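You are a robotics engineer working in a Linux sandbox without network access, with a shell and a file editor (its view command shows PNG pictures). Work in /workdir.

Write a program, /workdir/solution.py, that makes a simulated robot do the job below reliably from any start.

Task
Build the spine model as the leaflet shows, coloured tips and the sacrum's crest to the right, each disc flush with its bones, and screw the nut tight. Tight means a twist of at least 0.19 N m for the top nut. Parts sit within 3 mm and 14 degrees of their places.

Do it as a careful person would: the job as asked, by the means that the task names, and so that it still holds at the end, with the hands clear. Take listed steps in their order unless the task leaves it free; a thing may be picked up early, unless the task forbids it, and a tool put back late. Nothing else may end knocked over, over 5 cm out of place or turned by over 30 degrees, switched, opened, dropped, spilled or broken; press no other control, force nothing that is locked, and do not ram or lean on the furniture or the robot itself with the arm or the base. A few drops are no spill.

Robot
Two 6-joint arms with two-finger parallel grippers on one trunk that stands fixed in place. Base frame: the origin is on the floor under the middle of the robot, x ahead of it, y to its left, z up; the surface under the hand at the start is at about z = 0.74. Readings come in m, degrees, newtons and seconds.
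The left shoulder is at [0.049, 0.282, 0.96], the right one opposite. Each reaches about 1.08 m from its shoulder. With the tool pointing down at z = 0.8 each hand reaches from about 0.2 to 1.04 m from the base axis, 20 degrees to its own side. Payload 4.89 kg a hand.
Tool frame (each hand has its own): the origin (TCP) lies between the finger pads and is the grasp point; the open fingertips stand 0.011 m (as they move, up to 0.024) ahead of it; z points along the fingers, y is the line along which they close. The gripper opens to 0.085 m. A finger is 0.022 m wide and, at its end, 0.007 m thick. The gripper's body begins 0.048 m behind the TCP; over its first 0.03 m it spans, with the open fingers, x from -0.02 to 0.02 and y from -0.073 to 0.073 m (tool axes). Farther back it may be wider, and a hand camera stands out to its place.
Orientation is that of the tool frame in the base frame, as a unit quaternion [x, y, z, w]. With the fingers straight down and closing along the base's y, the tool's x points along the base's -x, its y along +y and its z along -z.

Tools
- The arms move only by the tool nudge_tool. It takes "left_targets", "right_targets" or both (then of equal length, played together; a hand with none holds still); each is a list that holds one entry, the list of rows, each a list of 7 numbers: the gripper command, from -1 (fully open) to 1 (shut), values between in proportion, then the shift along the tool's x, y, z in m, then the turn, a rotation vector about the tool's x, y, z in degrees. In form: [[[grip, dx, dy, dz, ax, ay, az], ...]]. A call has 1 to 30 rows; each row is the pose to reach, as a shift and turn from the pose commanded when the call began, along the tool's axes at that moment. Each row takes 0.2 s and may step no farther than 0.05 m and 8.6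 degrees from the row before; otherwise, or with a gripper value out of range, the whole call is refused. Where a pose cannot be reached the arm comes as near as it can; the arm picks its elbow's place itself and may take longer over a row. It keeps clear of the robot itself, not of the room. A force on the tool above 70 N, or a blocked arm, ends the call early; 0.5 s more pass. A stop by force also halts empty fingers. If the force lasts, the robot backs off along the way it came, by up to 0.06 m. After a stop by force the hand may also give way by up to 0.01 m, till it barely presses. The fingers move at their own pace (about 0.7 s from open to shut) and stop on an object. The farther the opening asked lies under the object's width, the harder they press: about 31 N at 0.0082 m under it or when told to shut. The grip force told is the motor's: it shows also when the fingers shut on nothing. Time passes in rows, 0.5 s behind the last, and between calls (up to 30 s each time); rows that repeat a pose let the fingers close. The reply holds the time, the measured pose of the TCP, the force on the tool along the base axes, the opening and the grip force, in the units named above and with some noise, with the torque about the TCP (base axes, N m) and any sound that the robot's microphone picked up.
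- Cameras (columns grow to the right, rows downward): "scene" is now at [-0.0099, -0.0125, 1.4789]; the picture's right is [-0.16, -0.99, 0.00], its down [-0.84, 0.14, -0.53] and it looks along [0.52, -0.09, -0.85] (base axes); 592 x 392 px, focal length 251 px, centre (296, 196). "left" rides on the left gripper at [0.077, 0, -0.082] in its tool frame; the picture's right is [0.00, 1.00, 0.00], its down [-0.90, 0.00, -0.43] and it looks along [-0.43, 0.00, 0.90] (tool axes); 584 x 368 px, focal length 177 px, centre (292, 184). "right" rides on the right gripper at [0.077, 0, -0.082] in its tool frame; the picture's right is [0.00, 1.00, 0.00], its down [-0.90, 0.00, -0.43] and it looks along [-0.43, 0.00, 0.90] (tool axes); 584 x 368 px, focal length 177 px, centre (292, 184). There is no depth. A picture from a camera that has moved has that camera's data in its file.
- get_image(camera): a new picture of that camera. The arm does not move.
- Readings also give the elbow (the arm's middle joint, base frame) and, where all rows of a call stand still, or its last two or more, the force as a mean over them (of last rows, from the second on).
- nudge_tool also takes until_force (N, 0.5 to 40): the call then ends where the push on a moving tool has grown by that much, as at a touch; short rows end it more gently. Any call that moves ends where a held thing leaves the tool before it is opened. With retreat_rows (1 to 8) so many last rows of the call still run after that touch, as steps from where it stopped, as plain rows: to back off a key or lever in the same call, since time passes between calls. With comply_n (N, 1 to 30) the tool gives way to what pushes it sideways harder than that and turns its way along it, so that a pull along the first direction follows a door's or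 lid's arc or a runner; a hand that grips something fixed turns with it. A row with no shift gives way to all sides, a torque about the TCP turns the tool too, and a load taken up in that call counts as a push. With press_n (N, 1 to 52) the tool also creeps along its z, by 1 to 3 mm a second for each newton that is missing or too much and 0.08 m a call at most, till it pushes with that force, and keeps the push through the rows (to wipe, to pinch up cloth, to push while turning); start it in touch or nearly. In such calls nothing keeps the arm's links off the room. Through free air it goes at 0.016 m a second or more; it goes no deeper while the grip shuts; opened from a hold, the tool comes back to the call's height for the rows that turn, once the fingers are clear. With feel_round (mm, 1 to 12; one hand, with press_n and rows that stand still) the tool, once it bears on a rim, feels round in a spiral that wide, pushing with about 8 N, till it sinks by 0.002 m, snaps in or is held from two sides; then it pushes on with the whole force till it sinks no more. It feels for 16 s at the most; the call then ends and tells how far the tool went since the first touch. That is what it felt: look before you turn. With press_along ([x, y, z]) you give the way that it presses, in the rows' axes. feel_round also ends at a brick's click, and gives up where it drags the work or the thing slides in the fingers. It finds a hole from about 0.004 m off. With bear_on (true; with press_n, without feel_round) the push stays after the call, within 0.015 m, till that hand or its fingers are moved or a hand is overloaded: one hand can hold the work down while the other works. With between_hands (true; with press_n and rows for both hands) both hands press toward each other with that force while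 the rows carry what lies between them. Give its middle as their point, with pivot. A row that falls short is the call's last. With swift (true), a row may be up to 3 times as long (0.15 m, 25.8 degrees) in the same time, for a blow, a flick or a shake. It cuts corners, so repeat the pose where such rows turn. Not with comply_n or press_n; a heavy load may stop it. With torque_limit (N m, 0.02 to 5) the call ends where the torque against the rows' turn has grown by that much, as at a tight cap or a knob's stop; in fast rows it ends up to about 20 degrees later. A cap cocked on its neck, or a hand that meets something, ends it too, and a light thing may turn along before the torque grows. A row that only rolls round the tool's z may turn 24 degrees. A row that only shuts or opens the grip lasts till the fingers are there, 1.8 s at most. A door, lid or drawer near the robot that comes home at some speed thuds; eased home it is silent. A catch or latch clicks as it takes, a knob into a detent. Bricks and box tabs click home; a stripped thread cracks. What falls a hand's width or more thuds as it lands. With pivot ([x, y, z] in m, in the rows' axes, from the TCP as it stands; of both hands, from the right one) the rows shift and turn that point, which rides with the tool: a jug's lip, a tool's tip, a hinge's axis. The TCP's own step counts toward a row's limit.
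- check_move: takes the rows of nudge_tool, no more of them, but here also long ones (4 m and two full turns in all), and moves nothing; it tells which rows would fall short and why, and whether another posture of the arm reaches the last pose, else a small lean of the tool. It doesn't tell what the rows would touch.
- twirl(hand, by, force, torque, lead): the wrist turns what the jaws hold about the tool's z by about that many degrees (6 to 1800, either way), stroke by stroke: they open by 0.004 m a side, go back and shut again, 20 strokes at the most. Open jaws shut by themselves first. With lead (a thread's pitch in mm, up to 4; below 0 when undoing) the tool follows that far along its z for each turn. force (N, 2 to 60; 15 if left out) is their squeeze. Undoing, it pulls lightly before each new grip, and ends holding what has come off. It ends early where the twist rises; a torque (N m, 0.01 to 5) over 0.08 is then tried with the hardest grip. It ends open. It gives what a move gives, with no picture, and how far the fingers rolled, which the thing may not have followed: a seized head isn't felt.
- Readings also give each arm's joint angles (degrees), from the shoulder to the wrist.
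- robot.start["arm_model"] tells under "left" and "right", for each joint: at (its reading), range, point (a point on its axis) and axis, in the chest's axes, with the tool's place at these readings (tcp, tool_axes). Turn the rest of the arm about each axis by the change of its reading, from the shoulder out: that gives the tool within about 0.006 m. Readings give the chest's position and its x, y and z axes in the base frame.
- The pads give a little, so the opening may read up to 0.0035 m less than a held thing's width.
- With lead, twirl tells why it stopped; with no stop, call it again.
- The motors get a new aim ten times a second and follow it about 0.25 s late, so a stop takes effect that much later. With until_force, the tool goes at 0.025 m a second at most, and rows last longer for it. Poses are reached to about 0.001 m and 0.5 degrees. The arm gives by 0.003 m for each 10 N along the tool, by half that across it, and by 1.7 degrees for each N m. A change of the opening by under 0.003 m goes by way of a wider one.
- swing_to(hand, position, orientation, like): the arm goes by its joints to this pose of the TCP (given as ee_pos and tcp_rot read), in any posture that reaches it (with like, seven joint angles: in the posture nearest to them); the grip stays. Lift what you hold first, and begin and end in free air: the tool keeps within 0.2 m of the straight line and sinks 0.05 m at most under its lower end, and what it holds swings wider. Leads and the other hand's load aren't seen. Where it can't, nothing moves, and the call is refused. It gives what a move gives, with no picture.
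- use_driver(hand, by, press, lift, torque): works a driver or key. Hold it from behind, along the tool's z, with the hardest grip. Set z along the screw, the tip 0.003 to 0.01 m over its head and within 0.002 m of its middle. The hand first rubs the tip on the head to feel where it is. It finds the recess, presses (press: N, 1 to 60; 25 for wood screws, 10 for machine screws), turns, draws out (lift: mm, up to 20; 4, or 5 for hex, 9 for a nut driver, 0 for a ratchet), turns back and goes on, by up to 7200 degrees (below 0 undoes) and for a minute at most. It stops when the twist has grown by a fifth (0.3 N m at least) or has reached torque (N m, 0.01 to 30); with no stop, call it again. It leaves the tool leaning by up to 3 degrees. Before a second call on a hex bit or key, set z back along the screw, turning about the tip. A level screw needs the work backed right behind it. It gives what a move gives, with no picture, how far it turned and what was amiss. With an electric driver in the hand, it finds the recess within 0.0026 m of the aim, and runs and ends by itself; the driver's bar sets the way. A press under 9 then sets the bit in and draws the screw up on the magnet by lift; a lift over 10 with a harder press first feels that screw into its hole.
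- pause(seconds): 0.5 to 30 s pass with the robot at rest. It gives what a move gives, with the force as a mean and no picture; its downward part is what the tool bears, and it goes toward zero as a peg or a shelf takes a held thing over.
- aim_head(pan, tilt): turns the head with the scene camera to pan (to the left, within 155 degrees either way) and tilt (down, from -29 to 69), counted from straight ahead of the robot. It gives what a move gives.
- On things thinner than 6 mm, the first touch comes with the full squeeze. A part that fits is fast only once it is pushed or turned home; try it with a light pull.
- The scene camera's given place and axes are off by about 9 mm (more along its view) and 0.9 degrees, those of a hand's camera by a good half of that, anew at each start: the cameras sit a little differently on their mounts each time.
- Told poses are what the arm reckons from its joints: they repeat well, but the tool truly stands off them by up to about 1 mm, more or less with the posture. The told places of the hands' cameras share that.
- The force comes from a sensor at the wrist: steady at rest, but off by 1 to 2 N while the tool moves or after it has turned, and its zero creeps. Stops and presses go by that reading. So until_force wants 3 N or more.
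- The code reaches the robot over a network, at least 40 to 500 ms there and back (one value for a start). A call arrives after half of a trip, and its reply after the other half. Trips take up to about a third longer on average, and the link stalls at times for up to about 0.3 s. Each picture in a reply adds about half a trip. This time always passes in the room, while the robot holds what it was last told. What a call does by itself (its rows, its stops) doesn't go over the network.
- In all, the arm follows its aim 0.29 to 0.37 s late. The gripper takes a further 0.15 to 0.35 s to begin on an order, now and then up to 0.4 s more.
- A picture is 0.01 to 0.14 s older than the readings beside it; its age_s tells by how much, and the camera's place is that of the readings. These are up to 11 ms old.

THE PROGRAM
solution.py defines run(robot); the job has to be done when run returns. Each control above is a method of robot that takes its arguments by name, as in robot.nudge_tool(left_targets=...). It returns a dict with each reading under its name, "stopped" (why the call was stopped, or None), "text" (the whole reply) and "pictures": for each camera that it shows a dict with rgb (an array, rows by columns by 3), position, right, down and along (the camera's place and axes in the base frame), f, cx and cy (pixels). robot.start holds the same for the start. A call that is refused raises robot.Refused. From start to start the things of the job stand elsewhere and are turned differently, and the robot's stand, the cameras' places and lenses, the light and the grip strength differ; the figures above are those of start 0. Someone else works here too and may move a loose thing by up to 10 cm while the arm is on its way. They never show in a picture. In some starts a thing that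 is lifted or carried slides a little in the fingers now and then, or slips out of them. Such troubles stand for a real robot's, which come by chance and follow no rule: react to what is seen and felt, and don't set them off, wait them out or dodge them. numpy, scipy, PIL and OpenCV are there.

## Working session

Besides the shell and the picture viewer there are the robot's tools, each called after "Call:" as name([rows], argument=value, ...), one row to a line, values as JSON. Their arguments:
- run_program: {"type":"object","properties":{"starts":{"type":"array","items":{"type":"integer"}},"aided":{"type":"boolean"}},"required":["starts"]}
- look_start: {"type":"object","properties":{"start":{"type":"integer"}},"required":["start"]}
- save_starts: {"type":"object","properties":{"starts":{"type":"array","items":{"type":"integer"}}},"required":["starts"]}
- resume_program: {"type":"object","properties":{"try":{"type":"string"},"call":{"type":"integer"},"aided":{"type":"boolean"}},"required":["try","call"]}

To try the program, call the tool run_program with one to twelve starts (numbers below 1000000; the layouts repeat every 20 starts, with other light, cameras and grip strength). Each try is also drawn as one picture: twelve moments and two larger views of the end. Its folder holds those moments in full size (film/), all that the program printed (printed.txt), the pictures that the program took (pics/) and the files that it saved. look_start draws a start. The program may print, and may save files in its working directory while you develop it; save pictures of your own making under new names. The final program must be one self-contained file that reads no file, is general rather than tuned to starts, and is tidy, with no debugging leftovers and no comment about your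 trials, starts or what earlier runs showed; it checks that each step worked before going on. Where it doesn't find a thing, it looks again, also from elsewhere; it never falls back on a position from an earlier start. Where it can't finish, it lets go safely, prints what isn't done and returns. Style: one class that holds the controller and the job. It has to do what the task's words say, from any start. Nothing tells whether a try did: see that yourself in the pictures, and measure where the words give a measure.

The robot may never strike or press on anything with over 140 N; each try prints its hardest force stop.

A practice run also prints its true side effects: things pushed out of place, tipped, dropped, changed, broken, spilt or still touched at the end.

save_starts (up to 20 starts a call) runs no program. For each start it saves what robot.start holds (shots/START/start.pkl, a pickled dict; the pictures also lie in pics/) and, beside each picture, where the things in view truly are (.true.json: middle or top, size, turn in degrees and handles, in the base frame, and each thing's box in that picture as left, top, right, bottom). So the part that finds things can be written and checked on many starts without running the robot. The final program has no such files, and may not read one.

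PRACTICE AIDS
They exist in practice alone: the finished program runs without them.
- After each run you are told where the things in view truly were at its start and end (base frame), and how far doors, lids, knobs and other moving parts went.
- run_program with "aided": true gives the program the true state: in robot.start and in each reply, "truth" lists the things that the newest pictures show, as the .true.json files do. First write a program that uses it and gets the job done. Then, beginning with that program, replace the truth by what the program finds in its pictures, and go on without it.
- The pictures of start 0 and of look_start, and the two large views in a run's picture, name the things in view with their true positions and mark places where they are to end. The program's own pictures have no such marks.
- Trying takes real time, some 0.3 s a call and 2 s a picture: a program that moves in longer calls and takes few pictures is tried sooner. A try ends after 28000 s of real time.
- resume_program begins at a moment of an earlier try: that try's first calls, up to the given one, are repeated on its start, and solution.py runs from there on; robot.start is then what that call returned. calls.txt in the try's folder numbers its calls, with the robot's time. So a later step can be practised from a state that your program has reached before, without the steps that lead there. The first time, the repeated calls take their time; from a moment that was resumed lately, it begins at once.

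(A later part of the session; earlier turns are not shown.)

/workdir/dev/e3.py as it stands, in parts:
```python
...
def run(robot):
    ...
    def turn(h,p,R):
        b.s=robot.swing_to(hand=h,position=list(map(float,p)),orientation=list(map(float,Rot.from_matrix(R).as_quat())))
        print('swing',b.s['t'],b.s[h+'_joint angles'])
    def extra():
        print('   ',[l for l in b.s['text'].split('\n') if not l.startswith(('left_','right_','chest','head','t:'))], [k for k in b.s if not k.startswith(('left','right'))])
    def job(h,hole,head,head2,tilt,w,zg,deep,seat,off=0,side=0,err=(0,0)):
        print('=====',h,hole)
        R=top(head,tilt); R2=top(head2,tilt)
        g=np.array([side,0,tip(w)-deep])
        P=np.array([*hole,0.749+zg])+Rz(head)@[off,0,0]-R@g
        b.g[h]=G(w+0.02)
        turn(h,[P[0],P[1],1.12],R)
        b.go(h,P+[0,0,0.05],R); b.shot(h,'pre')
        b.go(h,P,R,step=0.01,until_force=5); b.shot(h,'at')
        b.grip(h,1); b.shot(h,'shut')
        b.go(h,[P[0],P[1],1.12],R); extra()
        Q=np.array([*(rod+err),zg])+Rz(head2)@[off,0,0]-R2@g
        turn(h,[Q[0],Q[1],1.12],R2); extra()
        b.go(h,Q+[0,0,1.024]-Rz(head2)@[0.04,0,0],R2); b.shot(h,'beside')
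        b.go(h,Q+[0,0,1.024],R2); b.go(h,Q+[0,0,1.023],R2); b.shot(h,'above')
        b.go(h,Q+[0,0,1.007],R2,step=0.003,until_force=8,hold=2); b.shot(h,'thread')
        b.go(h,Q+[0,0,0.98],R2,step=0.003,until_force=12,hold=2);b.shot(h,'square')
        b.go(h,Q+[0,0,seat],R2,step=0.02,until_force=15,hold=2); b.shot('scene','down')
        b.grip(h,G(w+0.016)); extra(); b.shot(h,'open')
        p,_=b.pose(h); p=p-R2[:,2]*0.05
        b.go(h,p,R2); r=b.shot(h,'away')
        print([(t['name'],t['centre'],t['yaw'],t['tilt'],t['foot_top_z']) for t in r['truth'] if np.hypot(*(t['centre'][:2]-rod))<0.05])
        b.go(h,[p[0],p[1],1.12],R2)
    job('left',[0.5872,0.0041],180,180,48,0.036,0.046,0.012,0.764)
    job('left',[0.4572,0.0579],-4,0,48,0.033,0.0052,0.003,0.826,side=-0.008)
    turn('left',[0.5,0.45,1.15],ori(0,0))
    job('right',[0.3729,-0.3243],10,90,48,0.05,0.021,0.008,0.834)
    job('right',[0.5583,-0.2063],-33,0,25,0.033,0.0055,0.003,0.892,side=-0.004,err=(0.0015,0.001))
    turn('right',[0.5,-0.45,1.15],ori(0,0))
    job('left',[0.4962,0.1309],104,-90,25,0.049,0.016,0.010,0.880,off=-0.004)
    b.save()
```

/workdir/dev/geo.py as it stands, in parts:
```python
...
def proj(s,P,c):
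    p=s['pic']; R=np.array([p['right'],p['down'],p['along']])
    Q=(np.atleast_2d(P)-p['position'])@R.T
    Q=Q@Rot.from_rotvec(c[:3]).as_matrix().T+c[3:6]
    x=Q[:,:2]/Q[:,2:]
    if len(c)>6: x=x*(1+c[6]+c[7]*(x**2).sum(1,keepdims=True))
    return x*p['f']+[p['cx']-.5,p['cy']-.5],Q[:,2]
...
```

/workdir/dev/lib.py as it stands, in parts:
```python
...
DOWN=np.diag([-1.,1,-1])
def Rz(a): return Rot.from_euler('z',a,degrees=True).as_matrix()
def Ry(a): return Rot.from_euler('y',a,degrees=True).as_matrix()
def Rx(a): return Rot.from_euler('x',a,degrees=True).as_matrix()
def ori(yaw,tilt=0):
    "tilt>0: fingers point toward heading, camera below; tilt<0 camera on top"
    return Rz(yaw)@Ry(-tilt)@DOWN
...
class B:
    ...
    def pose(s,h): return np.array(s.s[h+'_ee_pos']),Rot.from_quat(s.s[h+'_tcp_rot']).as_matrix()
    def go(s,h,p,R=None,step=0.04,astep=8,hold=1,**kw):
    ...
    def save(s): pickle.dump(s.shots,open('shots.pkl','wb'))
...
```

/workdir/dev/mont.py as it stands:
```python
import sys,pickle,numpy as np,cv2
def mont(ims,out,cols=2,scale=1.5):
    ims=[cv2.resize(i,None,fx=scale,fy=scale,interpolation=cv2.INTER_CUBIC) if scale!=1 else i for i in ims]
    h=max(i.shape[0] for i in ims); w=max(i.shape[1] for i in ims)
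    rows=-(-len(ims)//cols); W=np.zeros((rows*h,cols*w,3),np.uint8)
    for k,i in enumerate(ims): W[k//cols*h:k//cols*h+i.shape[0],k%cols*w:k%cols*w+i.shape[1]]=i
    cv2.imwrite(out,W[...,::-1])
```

```bash
cd /workdir; cat >> dev/lib.py <<'E'
SIDE={'left':1,'right':-1}
def ik(h,p,R):
    m=np.diag([1.,SIDE[h],1]); R=m@R@m; W=m@p-0.242*R[:,2]-[0.06,0.42,0.96]
    r=np.hypot(W[0],W[1]); q1=-np.arctan2(W[1],W[0])-np.arcsin(0.134/r)
    phi,dl,q7=Rot.from_matrix(Rz(np.degrees(q1))@R@DOWN).as_euler('YXZ')
    x=np.sqrt(r*r-0.134**2)-0.1*np.cos(phi); z=W[2]+0.1*np.sin(phi)
    c=(x*x+z*z-0.425**2-0.392**2)/(2*0.425*0.392)
    q4=np.arccos(np.clip(c,-1,1)); q2=np.arctan2(x,z)-np.arctan2(0.392*np.sin(q4),0.425+0.392*np.cos(q4))
    return np.degrees([q1,q2,0,q4,q2+q4-phi,dl+np.pi/2,q7])
def fkR(h,q):
    m=np.diag([1.,SIDE[h],1]); return m@Rz(-q[0])@Ry(q[1]+q[3]-q[4])@Rx(q[5]-90)@Rz(q[6])@DOWN@m
def travel(b,h,p,R):
    p0,R0=b.pose(h); q0=ik(h,p0,R0); q1=ik(h,np.array(p),R); print('travel to',q1.round())
    n=int(max(np.linalg.norm(p-p0)/0.04,(abs(q1-q0)[[0,5,6]].sum()+abs((q1-q0)@[0,1,0,1,-1,0,0]))/8))+1
    W=[(p0+(p-p0)*k/n,fkR(h,q0+(q1-q0)*k/n)) for k in range(1,n+1)]
    for i in range(0,n,30):
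        p0,R0=b.pose(h)
        rows=[[float(v) for v in [b.g[h],*(R0.T@(a-p0)),*Rot.from_matrix(R0.T@A).as_rotvec(degrees=True)]] for a,A in W[i:i+30]]
        b.s=b.r.nudge_tool(**{h+'_targets':[rows]})
        if b.s['stopped']: print('STOPPED',b.s['stopped'])
    print('   got',b.s['t'],b.s[h+'_joint angles'])
E
python3 - <<'E'
import sys; sys.path.insert(0,'dev')
from lib import *
S=pickle.load(open('runs/004_start0/shots.pkl','rb'))
E=[]
for s in S:
    for h in SIDE:
        st=s['state']; E.append(ik(h,np.array(st[h+'_ee_pos']),Rot.from_quat(st[h+'_tcp_rot']).as_matrix())-st[h+'_joint angles'])
print(np.abs(E).max(0))
top=lambda head,tilt: ori(head+180,-tilt)
for h,p,hd,t in [('left',[.587,0,.8],180,48),('left',[.587,0,1.12],180,48),('right',[.587,0,.8],180,48),('right',[.465,-.063,1.08],180,48),('left',[.465,-.063,1.08],180,48),('left',[.587,0,.8],0,48),('left',[.465,-.063,1.08],0,48),('right',[.465,-.063,1.08],0,48),('right',[.465,-.063,1.08],90,48),('left',[.465,-.063,1.08],-90,48),('right',[.373,-.324,.78],10,48),('right',[.558,-.206,.78],-33,25),('left',[.496,.13,.78],104,25),('left',[.457,.058,.78],-4,48)]:
    print(h,p,hd,ik(h,np.array(p),top(hd,t)).round())
E
```

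```text
[0.09019635 0.0747611  0.         0.13981224 0.40277052 0.16390196
 0.30040417]
left [0.587, 0, 0.8] 180 [21. 61.  0. 48. 64. 74. 15.]
left [0.587, 0, 1.12] 180 [21. 62.  0.  0. 16. 74. 15.]
right [0.587, 0, 0.8] 180 [21. 61.  0. 48. 64. 74. 15.]
right [0.465, -0.063, 1.08] 180 [20. 30.  0. 62. 46. 75. 14.]
left [0.465, -0.063, 1.08] 180 [29. 42.  0. 43. 41. 69. 21.]
left [0.587, 0, 0.8] 0 [  36.   46.    0.  112.  199.  116. -154.]
left [0.465, -0.063, 1.08] 0 [  50.   12.    0.  107.  154.  125. -141.]
right [0.465, -0.063, 1.08] 0 [  39.   -1.    0.  123.  163.  118. -151.]
right [0.465, -0.063, 1.08] 90 [  6.  -5.   0. 118. 120.  42.  99.]
left [0.465, -0.063, 1.08] -90 [ 21.   6.   0. 111. 139.  46. 120.]
right [0.373, -0.324, 0.78] 10 [ -37. -232.    0.  170.  -25.   57.  144.]
right [0.558, -0.206, 0.78] -33 [  17.   30.    0.  125.  172.  109. -132.]
left [0.496, 0.13, 0.78] 104 [ 27.  33.   0. 105. 121. 108. -46.]
left [0.457, 0.058, 0.78] -4 [  39.   44.    0.  133.  219.  115. -155.]
```

```bash
cd /workdir; python3 - <<'E'
s=open('dev/e3.py').read()
a=s.index("        b.s=robot.swing_to"); c=s.index("    def extra")
s=s[:a]+"        travel(b,h,np.array(p),R)\n"+s[c:]
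s=s.replace("turn(h,[P[0],P[1],1.12],R)","turn(h,[P[0]-0.06,P[1],1.07],R)").replace("b.go(h,[P[0],P[1],1.12],R); extra()","b.go(h,P+[0,0,0.1],R); b.go(h,[P[0]-0.06,P[1],1.1],R); extra()")
s=s.replace("job('right',[0.3729,-0.3243],10,90,48,0.05,0.021,0.008,0.834)","job('right',[0.3729,-0.3243],-170,-90,25,0.05,0.016,0.010,0.88)")
s=s.replace("    b.save()","""    turn('left',[0.5,0.45,1.15],ori(0,0))
    job('right',[0.6,-0.29],90,90,48,0.047,0.021,0.008,0.897,off=0.005)
    turn('right',[0.5,-0.45,1.15],ori(0,0))
    b.save()""")
open('dev/e3.py','w').write(s)
E
cat dev/lib.py dev/e3.py > solution.py
```

```text
(no output)
```

Call:
run_program(starts=[0], aided=true)

```text
start 0: the program ran to its end; ended at 308 s after 162 calls; force stops 0; side effects: none; picture: runs/006_start0/film.png
truly, at the start (base frame, m): model sacrum middle [0.587, -0.004, 0.779], turned -90.0 degrees; spinal disc middle [0.371, -0.045, 0.754], turned -163.0 degrees; red-tipped vertebra middle [0.351, -0.328, 0.764], turned -170.0 degrees; spinal disc middle [0.558, -0.206, 0.754], turned -123.0 degrees; orange-tipped vertebra middle [0.491, 0.149, 0.764], turned 104.0 degrees; spinal disc middle [0.434, -0.197, 0.754], turned 50.0 degrees; yellow-tipped vertebra middle [0.6, -0.308, 0.764], turned -90.0 degrees; spinal disc middle [0.457, 0.058, 0.754], turned -94.0 degrees; green-tipped vertebra middle [0.339, 0.141, 0.764], turned 75.0 degrees; spinal disc middle [0.621, 0.216, 0.754], turned 139.0 degrees; blue-tipped vertebra middle [0.49, -0.314, 0.764], turned -90.0 degrees; top nut middle [0.583, -0.116, 0.756], turned -169.0 degrees; idler gear middle [0.595, -0.46, 0.75], turned -90.0 degrees; drive gear middle [0.6, -0.55, 0.761], turned -90.0 degrees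; machine leaflet middle [0.769, -0.66, 0.873], turned -90.0 degrees; kneading disc middle [0.488, -0.475, 0.751], turned -90.0 degrees
truly, at the end (base frame, m): model sacrum middle [0.507, -0.164, 0.779], turned 80.0 degrees; spinal disc middle [0.35, -0.047, 0.754], turned -169.0 degrees; red-tipped vertebra middle [0.482, 0.1, 0.764], turned 135.0 degrees; spinal disc middle [0.471, -0.036, 0.772], turned 77.0 degrees; orange-tipped vertebra middle [0.408, 0.118, 0.764], turned 168.0 degrees; spinal disc middle [0.434, -0.197, 0.754], turned 50.0 degrees; yellow-tipped vertebra middle [0.465, -0.037, 0.792], turned -68.0 degrees; spinal disc middle [0.454, 0.055, 0.754], turned -97.0 degrees; green-tipped vertebra middle [0.336, 0.144, 0.764], turned 86.0 degrees; spinal disc middle [0.621, 0.216, 0.754], turned 139.0 degrees; blue-tipped vertebra middle [0.49, -0.314, 0.764], turned -90.0 degrees; top nut middle [0.583, -0.116, 0.756], turned -168.0 degrees; kneading disc middle [0.488, -0.475, 0.751], turned -90.0 degrees; idler gear middle [0.595, -0.46, 0.75], turned -90.0 degrees; drive gear middle [0.6, -0.55, 0.761], turned -90.0 degrees; kneading disc middle [0.37, -0.475, 0.751], turned -90.0 degrees
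.1 -0.3  0.5] [ 0.09  0.03 -0.07] F [-0.1, 0.3, 0.6] w 0.0676 [-20.1, 33.4, 0.0, 116.1, 128.5, 45.6, 61.3] []
grip 1 0.0464 31.2 [-0.6, 0.5, 0.2] 268.8
right t 271.2 err [ 0.6  0.5 -0.2] [-0.02 -0.06  0.33] F [-0.4, 0.2, -1.2] w 0.0464 [-20.0, 21.8, 0.0, 113.4, 114.2, 45.8, 61.1] []
right t 273.7 err [-0.9  0.  -0.5] [-0.09  0.07 -0.15] F [-0.2, 0.4, -0.8] w 0.0464 [-22.6, -1.6, 0.0, 104.0, 79.3, 46.8, 58.3] []
    ["right joints allow a turn about the tool's z of: [110.0, -230.0]"] ['stopped', 'text', 't', 'chest position', 'chest axes', 'head pan, tilt', 'truth', 'pictures']
travel to [  5.  -8.   0. 114. 112.  42.  98.]
   got 277.4 [5.4, -7.7, 0.0, 113.7, 112.0, 42.6, 97.9]
    ["right joints allow a turn about the tool's z of: [70.0, -270.0]"] ['stopped', 'text', 't', 'chest position', 'chest axes', 'head pan, tilt', 'truth', 'pictures']
right t 279.0 err [-0.4 -0.5 -0.3] [ 0.16 -0.17  0.19] F [-0.5, 0.5, -0.2] w 0.0464 [-0.4, -6.9, 0.0, 122.1, 114.8, 41.8, 89.2] []
right t 281.2 err [ 0.6 -0.2 -0.5] [ 0.31  0.24 -0.34] F [-0.1, -0.2, -0.8] w 0.0464 [5.2, -3.9, 0.0, 121.2, 123.3, 42.0, 98.3] []
right t 282.7 err [-0.3  0.   0.6] [-0.38 -0.14  0.12] F [0.0, -0.2, -0.1] w 0.0464 [5.4, -4.0, 0.0, 121.0, 123.0, 42.6, 97.9] []
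right t 285.9 err [0.5 0.1 0.3] [0.27 0.3  0.13] F [-0.8, 0.9, 0.0] w 0.0464 [5.2, -2.5, 0.0, 122.5, 125.3, 41.9, 97.6] []
right t 289.9 err [ 0.   0.5 -0.2] [-0.12 -0.12 -0.14] F [0.2, 0.8, -1.2] w 0.0464 [5.4, -0.3, 0.0, 125.2, 131.1, 42.4, 98.2] []
right t 295.3 err [-0.7  0.1 -0.4] [-0.12 -0.12 -0.14] F [-0.1, -0.6, -0.3] w 0.0464 [5.4, 9.2, 0.0, 131.1, 146.5, 42.4, 98.1] []
grip -0.48235294117647043 0.0631 0.0 [0.1, -0.5, -0.1] 297.6
    ["right joints allow a turn about the tool's z of: [70.0, -270.0]"] ['stopped', 'text', 't', 'chest position', 'chest axes', 'head pan, tilt', 'truth', 'pictures']
right t 299.8 err [ 0.6 -0.3  0.2] [0.16 0.19 0.17] F [0.7, -0.2, -0.8] w 0.0631 [0.0, 2.0, 0.0, 130.0, 131.6, 41.8, 89.6] []
[('spinal disc', [0.471, -0.036, 0.772], 77.0, 180, [0.767, 0.777]), ('yellow-tipped vertebra', [0.465, -0.037, 0.792], -68.0, 0, [0.777, 0.808]), ('rod stand', [0.431, -0.052, 0.884], -69.0, 0, [0.749, 1.019]), ('spine kit board', [0.485, -0.075, 0.75], -90.0, 0, [0.74, 0.761])]
right t 302.5 err [-0.5  0.5  0.4] [ 0.16 -0.19 -0.17] F [-0.1, 0.2, -0.9] w 0.0631 [0.2, -10.4, 0.0, 114.7, 104.9, 41.9, 90.5] []
travel to [-22. -10.   0.  98.  88.  90. -22.]
   got 308.2 [-21.5, -9.4, 0.0, 97.4, 87.8, 90.2, -21.5]
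```

```bash
cd /workdir; sed -e 's/ w \(0\.[0-9]*\) .*/ w \1/' -e "s/'stopped', 'text'.*tilt',//" -e 's/err \(\[[^]]*\]\) \[[^]]*\]/\1/' runs/006_start0/printed.txt | grep -v -e 'travel to' -e ' got ' | cut -c1-420 | head -120
```

```text
===== left [0.5872, 0.0041]
left t 5.8 [ 0.5 -0.1 -0.3] F [0.0, -2.2, -0.4] w 0.0564
stopped stopped in row 4 (left hand): the force on the tool changed by as much as was asked; the commanded pose now lies on the row's line, as far along as the tool got
left t 8.9 [ 0.5 -0.1 19.7] F [-0.4, -0.3, 1.5] w 0.0564
grip 1 0.0372 29.8 [0.6, -0.5, 8.0] 12.2
left t 14.5 [-1.1  0.2 -2.7] F [0.1, 0.3, -1.6] w 0.0372
left t 17.0 [ 0.7 -0.7  0.1] F [0.2, -0.5, -0.8] w 0.0372
    ["left joints allow a turn about the tool's z of: [190.0, -160.0]"] [ 'truth', 'pictures']
    ["left joints allow a turn about the tool's z of: [190.0, -150.0]"] [ 'truth', 'pictures']
left t 20.4 [ 0.1  0.2 -0.4] F [-0.2, 0.3, -0.3] w 0.0372
left t 22.5 [0.4 0.4 0.3] F [1.7, -0.2, 0.9] w 0.0372
left t 24.0 [-0.3  0.1  0.9] F [1.7, 1.0, 2.6] w 0.0372
left t 27.2 [ 0.7 -0.8 -0.3] F [2.6, -0.6, 0.7] w 0.0372
left t 31.1 [0.1 1.  0.2] F [2.5, -0.5, 0.6] w 0.0372
stopped stopped in row 11 (left hand): the force on the tool changed by as much as was asked; the commanded pose now lies on the row's line, as far along as the tool got
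left t 40.8 [ 0.4 -0.5 26.8] F [0.8, -0.7, 1.8] w 0.0364
grip -0.22352941176470575 0.052 0.5 [-0.2, -0.2, 0.6] 43.3
    ["left joints allow a turn about the tool's z of: [190.0, -150.0]"] [ 'truth', 'pictures']
left t 45.5 [-0.1 -0.6 -0.6] F [-0.4, -0.2, -0.1] w 0.052
[('model sacrum', [0.45, -0.094, 0.789], 31.0, 76, [0.735, 0.843]), ('spine kit board', [0.485, -0.075, 0.75], -90.0, 0, [0.74, 0.761]), ('rod stand', [0.431, -0.058, 0.884], -71.0, 0, [0.749, 1.019])]
left t 48.7 [ 0.4 -1.   0.6] F [-0.5, -0.6, -0.1] w 0.052
===== left [0.4572, 0.0579]
left t 61.7 [-0.   1.5 -0.6] F [0.7, 4.3, 5.0] w 0.0528
stopped stopped in row 5 (left hand): the force on the tool changed by as much as was asked; the commanded pose now lies on the row's line, as far along as the tool got
left t 64.9 [-0.2  0.6 15.1] F [-0.1, -0.1, 1.6] w 0.0528
grip 1 0.0 25.0 [-0.3, 0.3, -0.1] 67.8
left t 70.2 [ 0.2 -0.3  0.2] F [-0.4, 0.0, 0.0] w 0.0
left t 72.7 [ 0.3 -0.2 -0.3] F [-0.9, -0.2, -0.2] w 0.0
    ["left joints allow a turn about the tool's z of: [20.0, -320.0]"] [ 'truth', 'pictures']
    ["left joints allow a turn about the tool's z of: [30.0, -310.0]"] [ 'truth', 'pictures']
left t 76.6 [-0.1  0.4 -0. ] F [-0.4, 0.3, -0.3] w 0.0
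left t 78.8 [-0.3 -0.2  0.5] F [-0.5, 0.2, -0.4] w 0.0
left t 80.3 [ 0.5 -0.3 -0.6] F [0.0, 0.2, 0.2] w 0.0
left t 83.5 [-0.3 -0.5  0.5] F [0.3, -0.6, 0.3] w 0.0
left t 87.5 [0.  0.2 4.5] F [0.5, 1.0, 10.8] w 0.0
stopped stopped in row 1 (left hand): the force on the tool changed by as much as was asked; the commanded pose now lies on the row's line, as far along as the tool got
left t 89.6 [  0.    0.2 158.3] F [0.1, -1.2, 2.0] w 0.0
grip -0.15294117647058814 0.0484 0.0 [0.4, -3.5, 3.0] 92.7
    ["left joints allow a turn about the tool's z of: [30.0, -310.0]"] [ 'truth', 'pictures']
left t 94.8 [-0.7  0.8 -1.2] F [-0.4, -0.4, -0.2] w 0.0488
[('model sacrum', [0.448, -0.09, 0.789], 31.0, 76, [0.735, 0.843]), ('rod stand', [0.429, -0.056, 0.884], -72.0, 0, [0.749, 1.019]), ('spine kit board', [0.485, -0.075, 0.75], -90.0, 0, [0.74, 0.761])]
left t 97.1 [0.2 0.5 0.2] F [-0.4, -0.8, -0.7] w 0.0488
===== right [0.3729, -0.3243]
right t 111.4 [0.  0.6 0. ] F [0.6, 0.0, 0.4] w 0.0701
right t 115.2 [-0.3 -0.1 -0.6] F [0.2, -0.1, -0.5] w 0.0701
grip 1 0.0508 30.4 [0.4, 0.1, 0.0] 118.4
right t 120.8 [ 0.3 -0.5  0.5] F [0.2, 0.1, -0.7] w 0.0508
right t 123.3 [-0.4 -0.5 -0.4] F [0.4, -0.5, -0.9] w 0.0508
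    ["right joints allow a turn about the tool's z of: [180.0, -160.0]"] [ 'truth', 'pictures']
    ["right joints allow a turn about the tool's z of: [220.0, -120.0]"] [ 'truth', 'pictures']
right t 128.9 [0.7 0.  0.3] F [2.3, -2.1, 2.3] w 0.0508
right t 131.2 [-0.4 -0.1  0.1] F [2.6, -1.7, 1.8] w 0.0508
right t 132.7 [-0.4  0.1 -0.2] F [2.6, -1.6, 2.5] w 0.0508
right t 135.9 [ 0.8 -0.1  0.3] F [-0.6, -0.3, -0.8] w 0.0508
right t 139.9 [-0.1 -0.5  1.5] F [0.1, -4.6, 6.2] w 0.0508
stopped stopped in row 1 (right hand): the force on the tool changed by as much as was asked; the commanded pose now lies on the row's line, as far along as the tool got
right t 141.9 [ 0.3 -1.6 97.8] F [0.4, -3.8, 1.6] w 0.0508
grip -0.5529411764705883 0.066 0.1 [4.4, -2.5, 2.5] 144.8
    ["right joints allow a turn about the tool's z of: [220.0, -120.0]", 'heard: thud'] [ 'heard', 'truth', 'pictures']
right t 147.0 [-2.5  2.4 -0.7] F [0.5, -0.7, -1.3] w 0.0665
[('model sacrum', [0.469, -0.099, 0.789], -4.0, 76, [0.735, 0.843]), ('rod stand', [0.43, -0.054, 0.884], -70.0, 0, [0.749, 1.019]), ('spine kit board', [0.485, -0.075, 0.75], -90.0, 0, [0.74, 0.761])]
right t 149.3 [-0.4  0.4 -0.1] F [0.7, 0.3, -1.3] w 0.0665
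===== right [0.5583, -0.2063]
right t 156.4 [ 0.1 -0.2 -0.4] F [1.1, -0.7, 1.1] w 0.0536
right t 160.2 [-0.4  0.   0.3] F [0.0, 0.7, -0.3] w 0.0536
grip 1 0.0329 31.0 [-0.2, 0.6, 0.2] 162.8
right t 165.2 [-0.6 -0.1 -0.3] F [0.1, 0.1, -1.3] w 0.0329
right t 167.8 [ 0.1  0.3 -0.1] F [0.3, 0.7, -0.7] w 0.0329
    ["right joints allow a turn about the tool's z of: [300.0, -40.0]"] [ 'truth', 'pictures']
    ["right joints allow a turn about the tool's z of: [320.0, -20.0]"] [ 'truth', 'pictures']
right t 172.0 [ 0.3 -0.1  0.7] F [0.2, 0.1, 0.2] w 0.0329
right t 173.9 [ 0.2  0.1 -0.2] F [-0.4, 0.1, 0.0] w 0.0329
right t 175.3 [-0.1  0.4 -0.3] F [-0.3, -0.1, -0.2] w 0.0329
right t 178.6 [0.  0.  0.1] F [-1.0, -0.1, 0.6] w 0.0329
right t 182.7 [-0.4 -0.3  0.3] F [1.1, 0.5, -0.3] w 0.0329
stopped stopped in row 3 (right hand): the force on the tool changed by as much as was asked; the commanded pose now lies on the row's line, as far along as the tool got
right t 186.0 [ 1.1 -0.5 60. ] F [2.9, -0.4, -0.2] w 0.0329
grip -0.15294117647058814 0.0492 0.0 [3.4, -2.3, 2.1] 188.4
    ["right joints allow a turn about the tool's z of: [320.0, -20.0]"] [ 'truth', 'pictures']
right t 190.6 [-0.9  1.  -0.5] F [-0.1, 0.2, -0.5] w 0.0496
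[('model sacrum', [0.467, -0.1, 0.789], -3.0, 76, [0.735, 0.843]), ('spinal disc', [0.472, -0.039, 0.772], 76.0, 180, [0.767, 0.777]), ('rod stand', [0.43, -0.053, 0.884], -70.0, 0, [0.749, 1.019]), ('spine kit board', [0.485, -0.075, 0.75], -90.0, 0, [0.74, 0.761])]
right t 193.0 [-0.7  0.1 -0.1] F [-0.2, 0.5, -0.6] w 0.0496
===== left [0.4962, 0.1309]
left t 206.2 [-0.5 -0.7  0.3] F [-1.2, -2.6, -2.5] w 0.0688
left t 210.1 [ 0.2 -0.2 -0.1] F [0.6, 0.1, -0.1] w 0.0688
grip 1 0.0488 31.0 [0.8, 0.2, 0.3] 213.4
left t 215.8 [ 0.4 -0.3  0.2] F [0.3, 0.4, -0.5] w 0.0488
left t 218.3 [-0.1  1.1 -0.1] F [0.0, 0.2, -0.6] w 0.0488
    ["left joints allow a turn about the tool's z of: [130.0, -210.0]"] [ 'truth', 'pictures']
    ["left joints allow a turn about the tool's z of: [290.0, -50.0]"] [ 'truth', 'pictures']
left t 227.2 [-0.1  0.1  0.3] F [0.2, -2.0, -3.7] w 0.0488
left t 229.4 [ 0.2  0.1 -0.5] F [0.6, -1.9, -4.6] w 0.0488
left t 230.8 [0.3 0.2 0.4] F [0.5, -2.6, -4.9] w 0.0488
left t 234.1 [ 0.1 -0.1  0.1] F [0.0, 0.6, -1.1] w 0.0488
left t 238.2 [-0.2 -1.1  2.6] F [0.2, -5.2, 6.4] w 0.0488
stopped stopped in row 1 (left hand): the force on the tool changed by as much as was asked; the commanded pose now lies on the row's line, as far along as the tool got
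left t 240.4 [  0.7  -0.9 100.2] F [2.7, -2.4, 1.3] w 0.0488
grip -0.5294117647058822 0.0653 0.1 [3.4, -1.5, -0.2] 243.2
    ["left joints allow a turn about the tool's z of: [290.0, -50.0]"] [ 'truth', 'pictures']
left t 245.4 [-2.   0.9 -0.3] F [-0.5, 0.0, -0.2] w 0.0655
[('spinal disc', [0.471, -0.036, 0.772], 77.0, 180, [0.767, 0.777]), ('rod stand', [0.431, -0.052, 0.884], -69.0, 0, [0.749, 1.019]), ('spine kit board', [0.485, -0.075, 0.75], -90.0, 0, [0.74, 0.761])]
left t 247.5 [-0.7  0.2 -0.1] F [-0.3, 0.2, -0.2] w 0.0655
===== right [0.6, -0.29]
right t 261.7 [-0.7  0.   0.1] F [-6.2, 3.9, -6.7] w 0.0676
right t 265.4 [ 0.1 -0.3  0.5] F [-0.1, 0.3, 0.6] w 0.0676
grip 1 0.0464 31.2 [-0.6, 0.5, 0.2] 268.8
right t 271.2 [ 0.6  0.5 -0.2] F [-0.4, 0.2, -1.2] w 0.0464
right t 273.7 [-0.9  0.  -0.5] F [-0.2, 0.4, -0.8] w 0.0464
    ["right joints allow a turn about the tool's z of: [110.0, -230.0]"] [ 'truth', 'pictures']
    ["right joints allow a turn about the tool's z of: [70.0, -270.0]"] [ 'truth', 'pictures']
right t 279.0 [-0.4 -0.5 -0.3] F [-0.5, 0.5, -0.2] w 0.0464
right t 281.2 [ 0.6 -0.2 -0.5] F [-0.1, -0.2, -0.8] w 0.0464
right t 282.7 [-0.3  0.   0.6] F [0.0, -0.2, -0.1] w 0.0464
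right t 285.9 [0.5 0.1 0.3] F [-0.8, 0.9, 0.0] w 0.0464
right t 289.9 [ 0.   0.5 -0.2] F [0.2, 0.8, -1.2] w 0.0464
right t 295.3 [-0.7  0.1 -0.4] F [-0.1, -0.6, -0.3] w 0.0464
grip -0.48235294117647043 0.0631 0.0 [0.1, -0.5, -0.1] 297.6
    ["right joints allow a turn about the tool's z of: [70.0, -270.0]"] [ 'truth', 'pictures']
right t 299.8 [ 0.6 -0.3  0.2] F [0.7, -0.2, -0.8] w 0.0631
[('spinal disc', [0.471, -0.036, 0.772], 77.0, 180, [0.767, 0.777]), ('yellow-tipped vertebra', [0.465, -0.037, 0.792], -68.0, 0, [0.777, 0.808]), ('rod stand', [0.431, -0.052, 0.884], -69.0, 0, [0.749, 1.019]), ('spine kit board', [0.485, -0.075, 0.75], -90.0, 0, [0.74, 0.761])]
```

```bash
cd /workdir; ls runs/006_start0/film; python3 -c "
import sys;sys.path.insert(0,'dev')
from mont import *
S=pickle.load(open('runs/006_start0/shots.pkl','rb'))
for s in S[:12]: print(s['tag'],[(t['name'],t['centre'],t['yaw'],t['tilt']) for t in s['truth'] if t['name'] in ('rod stand','model sacrum')])
mont([S[i]['pic']['rgb'] for i in (0,1,3,4,7,10,11,33,53)],'pics/m2.png',3,1)
"
```

```text
00_0s.png
01_19s.png
02_41s.png
03_62s.png
04_80s.png
05_104s.png
06_127s.png
07_163s.png
08_186s.png
09_225s.png
10_269s.png
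11_308s.png
pre [('model sacrum', [0.587, -0.004, 0.779], -90.0, 0), ('rod stand', [0.465, -0.075, 0.884], -90.0, 0)]
at [('model sacrum', [0.587, -0.005, 0.779], -90.0, 0), ('rod stand', [0.465, -0.075, 0.884], -90.0, 0)]
shut [('model sacrum', [0.585, -0.001, 0.779], -89.0, 4), ('rod stand', [0.465, -0.075, 0.884], -90.0, 0)]
beside [('model sacrum', [0.502, -0.067, 1.031], -89.0, 5), ('rod stand', [0.465, -0.075, 0.884], -90.0, 0)]
above [('model sacrum', [0.462, -0.067, 1.031], -89.0, 5), ('rod stand', [0.446, -0.075, 0.889], -90.0, 8)]
thread [('model sacrum', [0.462, -0.068, 1.014], -89.0, 5), ('rod stand', [0.441, -0.075, 0.891], -90.0, 10)]
square [('model sacrum', [0.457, -0.066, 0.988], -88.0, 12), ('rod stand', [0.436, -0.075, 0.891], -90.0, 12)]
down [('model sacrum', [0.455, -0.067, 0.8], -89.0, 20), ('rod stand', [0.431, -0.058, 0.884], -71.0, 0)]
open [('model sacrum', [0.445, -0.09, 0.791], 11.0, 58), ('rod stand', [0.431, -0.058, 0.884], -71.0, 0)]
away [('model sacrum', [0.45, -0.094, 0.789], 31.0, 76), ('rod stand', [0.431, -0.058, 0.884], -71.0, 0)]
pre [('model sacrum', [0.45, -0.094, 0.789], 31.0, 76), ('rod stand', [0.431, -0.058, 0.884], -71.0, 0)]
at [('model sacrum', [0.45, -0.094, 0.789], 31.0, 76), ('rod stand', [0.431, -0.058, 0.884], -71.0, 0)]
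```

View /workdir/pics/m2.png

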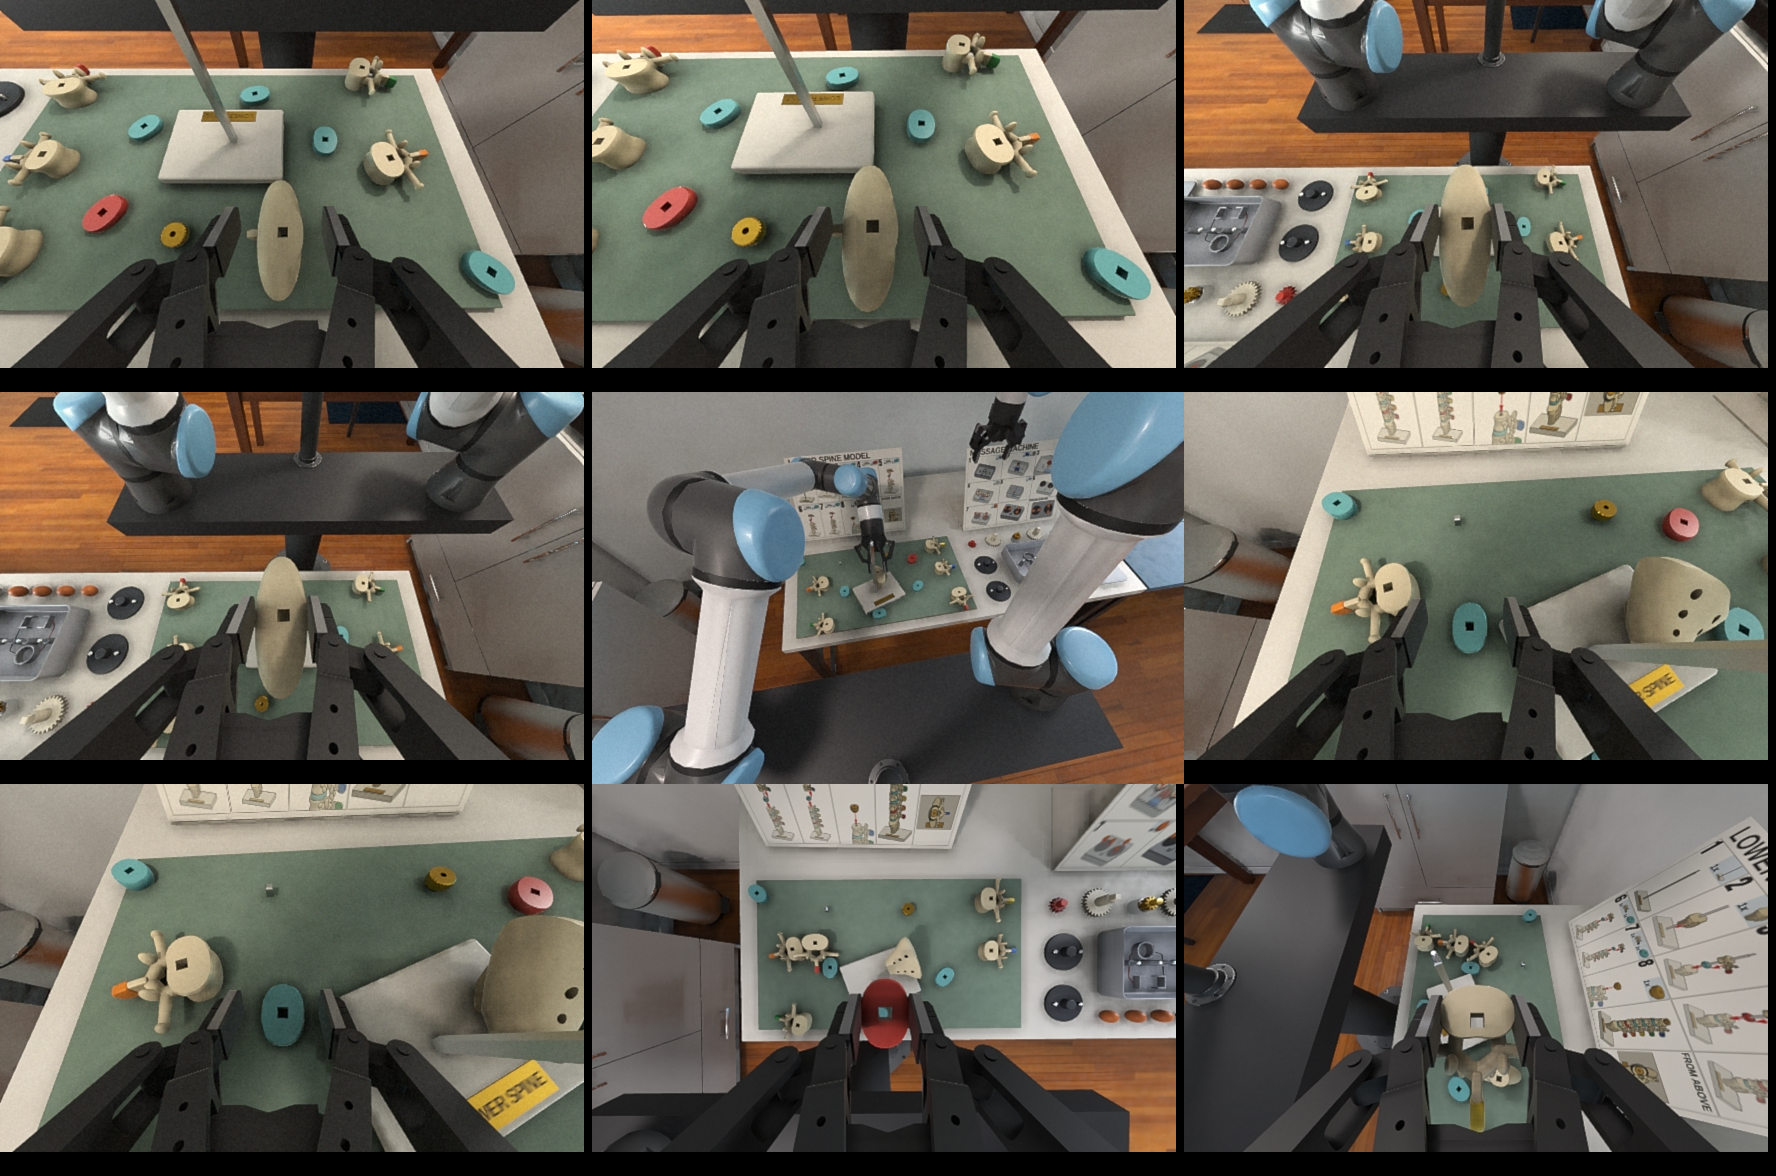

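```bash
cd /workdir; cat > dev/shapefit.py <<'E'
import sys,pickle,numpy as np,cv2
sys.path.insert(0,'/workdir/dev')
from mont import mont
from lib import Rz,Rot
from geo import proj
import geo
np.set_printoptions(suppress=True,linewidth=160,precision=2)
cal,H=pickle.load(open('dev/cal0.pkl','rb'))
cal={k:v[:6] for k,v in cal.items()}
S6=[s for s in pickle.load(open('runs/006_start0/shots.pkl','rb'))]
S=geo.S+S6[:1]
k=np.arange(60)+.5; zz=1-k/30; BALL=np.c_[np.sqrt(1-zz**2)*np.cos(2.39996*k),np.sqrt(1-zz**2)*np.sin(2.39996*k),zz]
def ring(z,a,b,x=0,e=2,eb=None,n=40):
    t=np.arange(n)*2*np.pi/n; c,s=np.cos(t),np.sin(t); p=2/np.where(c>0,eb or e,e)
    return np.c_[x+a*np.sign(c)*abs(c)**p,b*np.sign(s)*abs(s)**p,np.full(n,z)]
def loft(rs): return [np.r_[a,b] for a,b in zip(rs,rs[1:])]
def caps(p,q,r): return np.r_[p+BALL*r,q+BALL*r]
def prism(xz,h): return np.array([[x,y,z] for x,z in xz for y in(-h,h)])
def vert(P,n):
    a,b,x0,L=[P[n+k] for k in('a','b','x','L')]; g=P.get
    out=loft([ring(z,a*f,b*f,x0,g('e'),g('eb')) for z,f in[(0,1),(g('rz'),g('rf')),(13,g('waist')),(26-g('rz'),g('rf')),(26,1)]])
    half=[caps([-3,g('py'),g('pz')],[g('px'),g('py'),g('pz')],g('pr')),caps([g('px'),g('py'),g('pz')],[g('lx'),0,g('lz')],g('lr')),
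      caps([g('t0x'),15,g('t0z')],[g('t1x'),L,g('t1z')],g('tr')),[g('t1x'),L,g('t1z')]+BALL*g('tR'),
      [g('sx'),g('sy'),g('sz')]+BALL*[g('sa'),g('sb'),g('sc')],[g('ix'),g('iy'),g('iz')]+BALL*[g('ia'),g('ib'),g('ic')]]
    back=half+[h*[1,-1,1] for h in half]+[prism([(19,g('b0')),(g('bx'),g('b1')),(g('bx'),g('b2')),(19,g('b3'))],g('bh')),
      prism([(g('bx'),g('c0')),(g('cx')-3,g('c0')),(g('cx'),g('c1')),(g('cx'),g('c2')),(g('cx')-4,g('c3')),(g('bx'),g('c4'))],g('ch'))]
    return out+[h+[x0+a,0,0] for h in back]
PV=dict(e=2.3,eb=3,rz=3,rf=0.99,waist=.9,py=13,pz=16,px=10,pr=4.5,lx=19,lz=13,lr=4.5,t0x=7,t0z=16,t1x=11,t1z=16,tr=3.6,tR=4.5,sx=14,sy=15,sz=23,sa=4.5,sb=3.5,sc=8,ix=18,iy=9,iz=7,ia=4,ib=3.5,ic=6,b0=7,b1=5,b2=19,b3=20,bx=33,bh=3,c0=4,c1=7,c2=14,c3=18,c4=20,cx=47,ch=4.2)
for n,a,b,x,L in[('red',17,25.5,-1.5,43),('ora',16.5,24.5,-4.5,40),('yel',16,23.3,-6,44),('gre',15.5,22.2,-4,38),('blu',14.5,21,0,34)]:
    PV.update({n+'a':a,n+'b':b,n+'x':x,n+'L':L})
def disc(P,n): return [np.concatenate([ring(z,P['a']-i,P['b']-i,0,P['e']) for z,i in[(0,P['i']),(P['z'],0),(10-P['z'],0),(10,P['i'])]])]
PD=dict(a=16.5,b=23,e=2.1,i=1,z=1.5)
def nut(P,n): return [np.r_[ring(0,P['c'],P['c']),ring(P['z'],P['c'],P['c'])],np.concatenate([ring(z,r,r) for z,r in[(P['z'],P['t']),(P['z']+1,P['r']),(P['z2'],P['r']),(15,P['t'])]])]
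PN=dict(c=8,z=4,t=12,r=12.8,z2=14)
ZS=[0,14,28,40,47,53,60]
def sac(P,n): return loft([ring(z,P[f'a{z}'],P[f'b{z}'],0,P['e']) for z in ZS])+[prism([(8,P['z0']),(P['x1'],P['z1']),(P['x2'],P['z2']),(P['x3'],P['z3']),(P['x4'],P['z4']),(14,P['z4'])],P['h'])]
PS=dict(e=2.1,z0=6,x1=20,z1=8,x2=31,z2=30,x3=32,z3=46,x4=26,z4=52,h=3.5)
for z,a,b in zip(ZS,[13,14,15.5,17,18,18.5,17.5],[17,24,32,41,47,50,46.5]): PS.update({f'a{z}':a,f'b{z}':b})
def verts(fn,P,n,hole,top):
    pcs=fn(P,n); 
    rim=ring(top,P['hole'],P['hole']) if n=='nut' else np.array([[i*P['hole'],j*P['hole'],top] for i,j in[(1,1),(1,-1),(-1,-1),(-1,1)]])
    return pcs+[rim]
def contour(s,pcs,R,t,step=2.0,K=3):
    V=np.concatenate(pcs)*1e-3@R.T+t; uv,z=proj(s,V,cal[s['cam']])
    if z.min()<0.02: return None
    o=uv.min(0)-4; sz=((uv.max(0)-o+4)*K).astype(int)
    if sz.max()>1200: return None
    M=np.zeros(sz[::-1],np.uint8); I=[];J=[];Wt=[];N=[];hole=[]; b=0
    for k,p in enumerate(pcs):
        h=cv2.convexHull(np.float32(uv[b:b+len(p)]),returnPoints=False)[:,0]+b; b+=len(p); h2=np.roll(h,-1)
        last=k==len(pcs)-1
        if last and (s['pic']['position']-V[-1])@R[:,2]<0.4*np.linalg.norm(s['pic']['position']-V[-1]): continue
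        cv2.fillConvexPoly(M,np.int32((uv[h]-o)*K*16),1,shift=4)
        d=uv[h2]-uv[h]; l=np.linalg.norm(d,axis=1)+1e-9; c=np.r_[0,np.cumsum(l)]
        u=np.arange(step/2,c[-1],step/2 if last else step); e=np.searchsorted(c,u)-1; w=(u-c[e])/l[e]
        if last and len(p)==4: ok=np.minimum(w,1-w)*l[e]>2; e,w=e[ok],w[ok]
        I.append(h[e]);J.append(h2[e]);Wt.append(w);N.append((d/l[:,None])[e][:,::-1]*[1,-1]);hole.append(np.full(len(e),last))
    I,J,Wt,N,hole=map(np.concatenate,(I,J,Wt,N,hole)); U=uv[I]*(1-Wt[:,None])+uv[J]*Wt[:,None]
    ok=np.ones(len(U),bool)
    for dd in(0.5,2.5):
        q=np.round((U+N*dd-o)*K).astype(int); ok&=M[q[:,1],q[:,0]]==0
    ok=(ok|hole)&(U[:,0]>5)&(U[:,0]<578)&(U[:,1]>5)&(U[:,1]<362)
    return I[ok],J[ok],Wt[ok],N[ok],U[ok],hole[ok]
def measure(s,U,N,L):
    im=np.float32(s['pic']['rgb']); ts=np.arange(-L-1,L+1.01,0.25)
    Q=np.float32(U[:,None]+N[:,None]*ts[None,:,None]); T=np.float32(N[:,::-1]*[1,-1])[:,None]
    pr=sum(cv2.remap(im,(Q+T*k)[...,0],(Q+T*k)[...,1],cv2.INTER_CUBIC) for k in(-.7,0,.7))/3
    g=np.linalg.norm(pr[:,6:]-pr[:,:-6],axis=2); ts=ts[3:-3]
    pk=(g[:,1:-1]>=g[:,2:])&(g[:,1:-1]>=g[:,:-2]); sc=g[:,1:-1]*pk*np.exp(-(ts[1:-1]/L)**2/2)
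    j=sc.argmax(1)+1; i=np.arange(len(U)); a,b,c=g[i,j-1],g[i,j],g[i,j+1]
    return ts[j]+0.125*np.clip((a-c)/np.minimum(a-2*b+c,-1e-6),-1,1),np.clip((sc.max(1)-12)/25,0,1),pr
def fit(fn,P,items,top,prior=1.0,out='pics/m2.png',nshow=12,free=()):
    P=dict(P); P.setdefault('hole',4.3); keys=list(P); P0=dict(P)
    for it,L in enumerate([6,4,3,3,2,2,2,1.5,1.5,1.5]):
        A=[];B=[];ims=[];E=[]; nk=len(keys)
        for m,(n,pose,views) in enumerate(items):
            R,t=pose; pcs=verts(fn,P,n,0,top); V=np.concatenate(pcs)
            dV=[(np.concatenate(verts(fn,{**P,k:P[k]+0.01},n,0,top))-V)/0.01 for k in keys]
            for s in views:
                if np.linalg.norm(s['pic']['position']-t)>0.26: continue
                c=contour(s,pcs,R,t)
                if c is None or len(c[0])<20: continue
                I,J,W,N,U,hole=c; W=W[:,None]; d,w,pr=measure(s,U,N,L)
                w=w*((pr.max(2).min(1)>38)|hole)
                if w.mean()<0.45: continue
                X=(V[I]*(1-W)+V[J]*W)*1e-3@R.T+t; u0=proj(s,X,cal[s['cam']])[0]
                G=np.stack([((proj(s,X+e*1e-5,cal[s['cam']])[0]-u0)*N).sum(1)*100 for e in np.eye(3)],1)
                Jm=np.zeros((len(U),nk+6*len(items)))
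                if it>1:
                    for k in range(nk): Jm[:,k]=(((dV[k][I]*(1-W)+dV[k][J]*W)@R.T)*G).sum(1)
                Jm[:,nk+6*m:nk+6*m+3]=G; Jm[:,nk+6*m+3:nk+6*m+6]=np.cross((X-t)*1e3,G)*np.pi/180
                ww=np.sqrt(w/(1+(d/(L/4))**2)); A.append(Jm*ww[:,None]);B.append(d*ww);E.append(d[w>0.5])
                o=(U.min(0)+U.max(0))/2; k=290/(np.ptp(U,axis=0).max()+10)
                im=cv2.warpAffine(s['pic']['rgb'],np.c_[np.eye(2)*k,150-o*k],(300,300),flags=cv2.INTER_CUBIC)
                for u in U: cv2.circle(im,np.int32((u-o)*k+150.5),1,(255,0,255),-1)
                ims.append((k,im))
        A=np.concatenate(A);B=np.concatenate(B)
        reg=np.r_[[prior*(20 if k in('rf','waist') else 1) for k in keys],np.concatenate([[.01]*6 if m in free else[0.01,0.01,3,5,5,0.01] for m in range(len(items))])]
        x=np.linalg.lstsq(np.r_[A,np.diag(reg)],np.r_[B,reg*np.r_[[P0[k]-P[k] for k in keys],np.zeros(6*len(items))]],rcond=None)[0]
        for k,dx in zip(keys,x): P[k]+=dx
        for m,(n,pose,_) in enumerate(items):
            d=x[nk+6*m:nk+6*m+6]; pose[1]=pose[1]+d[:3]*1e-3; pose[0]=Rot.from_rotvec(d[3:],degrees=True).as_matrix()@pose[0]
    print('med',np.median(abs(np.concatenate(E))),len(ims),{k:round(float(v),2) for k,v in P.items()})
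    for n,pose,_ in items: print(n,pose[1]*1000,Rot.from_matrix(pose[0]).as_euler('ZYX',degrees=True))
    ims.sort(key=lambda a:a[0]); return [i for _,i in ims[:nshow]]
if __name__=='__main__':
    H['gre']=np.array([0.339,0.141,0.775])-Rz(75)@[0.0205,0,0]
    it=lambda n,y:(n,[Rz(y),np.r_[H[n][:2],0.7488]],S)
    a=fit(vert,PV,[it(n,y) for n,y in[('red',-170),('ora',104),('yel',-90),('gre',75),('blu',-90)]],26)
    b=fit(disc,PD,[it(n,y) for n,y in[('d1',-163),('d2',-123),('d3',50),('d4',-94),('d5',139)]],10,nshow=3)
    c=fit(nut,{**PN,'hole':3.1},[it('nut',0)],15,nshow=3)
    d=fit(sac,PS,[it('sac',-90)],60,nshow=6,prior=0.3)
    mont(a+b+c+d,'pics/m2.png',6,1)
E
python3 dev/shapefit.py
```

```text
med 0.18373200669884682 30 {'e': 2.2, 'eb': 2.62, 'rz': 2.57, 'rf': 1.05, 'waist': 0.93, 'py': 13.79, 'pz': 15.6, 'px': 10.36, 'pr': 4.96, 'lx': 20.06, 'lz': 13.03, 'lr': 5.09, 't0x': 6.05, 't0z': 16.31, 't1x': 9.89, 't1z': 17.22, 'tr': 3.67, 'tR': 4.51, 'sx': 13.94, 'sy': 14.95, 'sz': 21.61, 'sa': 5.38, 'sb': 3.99, 'sc': 9.34, 'ix': 18.15, 'iy': 8.93, 'iz': 7.36, 'ia': 4.67, 'ib': 3.51, 'ic': 6.1, 'b0': 7.08, 'b1': 4.99, 'b2': 18.58, 'b3': 19.36, 'bx': 32.86, 'bh': 2.71, 'c0': 3.35, 'c1': 6.07, 'c2': 14.96, 'c3': 17.75, 'c4': 19.35, 'cx': 47.03, 'ch': 3.5, 'reda': 16.85, 'redb': 25.1, 'redx': -1.68, 'redL': 42.4, 'oraa': 16.39, 'orab': 23.95, 'orax': -4.74, 'oraL': 39.61, 'yela': 16.02, 'yelb': 22.85, 'yelx': -5.63, 'yelL': 43.78, 'grea': 15.26, 'greb': 21.88, 'grex': -3.69, 'greL': 37.94, 'blua': 14.81, 'blub': 20.42, 'blux': 0.26, 'bluL': 33.64, 'hole': 4.13}
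red [ 373.24 -324.3   748.9 ] [-170.06    0.15   -0.05]
ora [496.21 130.93 748.93] [104.4    0.06  -0.08]
yel [ 600.   -290.16  748.93] [-90.04   0.1   -0.24]
gre [334.51 121.65 748.86] [75.45  0.4  -0.22]
blu [ 490.1  -290.31  748.95] [-90.08   0.13  -0.16]
med 0.21254868432879448 33 {'a': 16.54, 'b': 23.13, 'e': 2.25, 'i': 0.94, 'z': 1.49, 'hole': 4.19}
d1 [371.31 -44.72 749.19] [-164.13    0.1    -0.21]
d2 [ 558.26 -206.18  748.68] [-122.87   -0.03   -0.43]
d3 [ 434.19 -197.44  748.87] [49.76  0.17 -0.26]
d4 [457.3   57.91 748.92] [-95.39  -0.87  -0.39]
d5 [620.82 215.48 748.8 ] [138.02   0.56   0.67]
med 0.19997432455420494 4 {'c': 8.0, 'z': 4.04, 't': 11.97, 'r': 12.67, 'z2': 14.35, 'hole': 3.18}
nut [ 582.96 -116.14  748.95] [-1.89  0.21 -0.08]
med 0.2362449080683291 5 {'e': 2.15, 'z0': 6.0, 'x1': 20.03, 'z1': 7.99, 'x2': 30.03, 'z2': 29.92, 'x3': 29.69, 'z3': 47.83, 'x4': 26.26, 'z4': 53.51, 'h': 3.01, 'a0': 14.47, 'b0': 16.2, 'a14': 13.91, 'b14': 22.63, 'a28': 12.98, 'b28': 29.84, 'a40': 14.6, 'b40': 41.45, 'a47': 16.49, 'b47': 47.18, 'a53': 19.33, 'b53': 50.26, 'a60': 15.87, 'b60': 43.8, 'hole': 4.16}
sac [587.28   0.28 748.02] [-89.57  -0.51   0.2 ]
```

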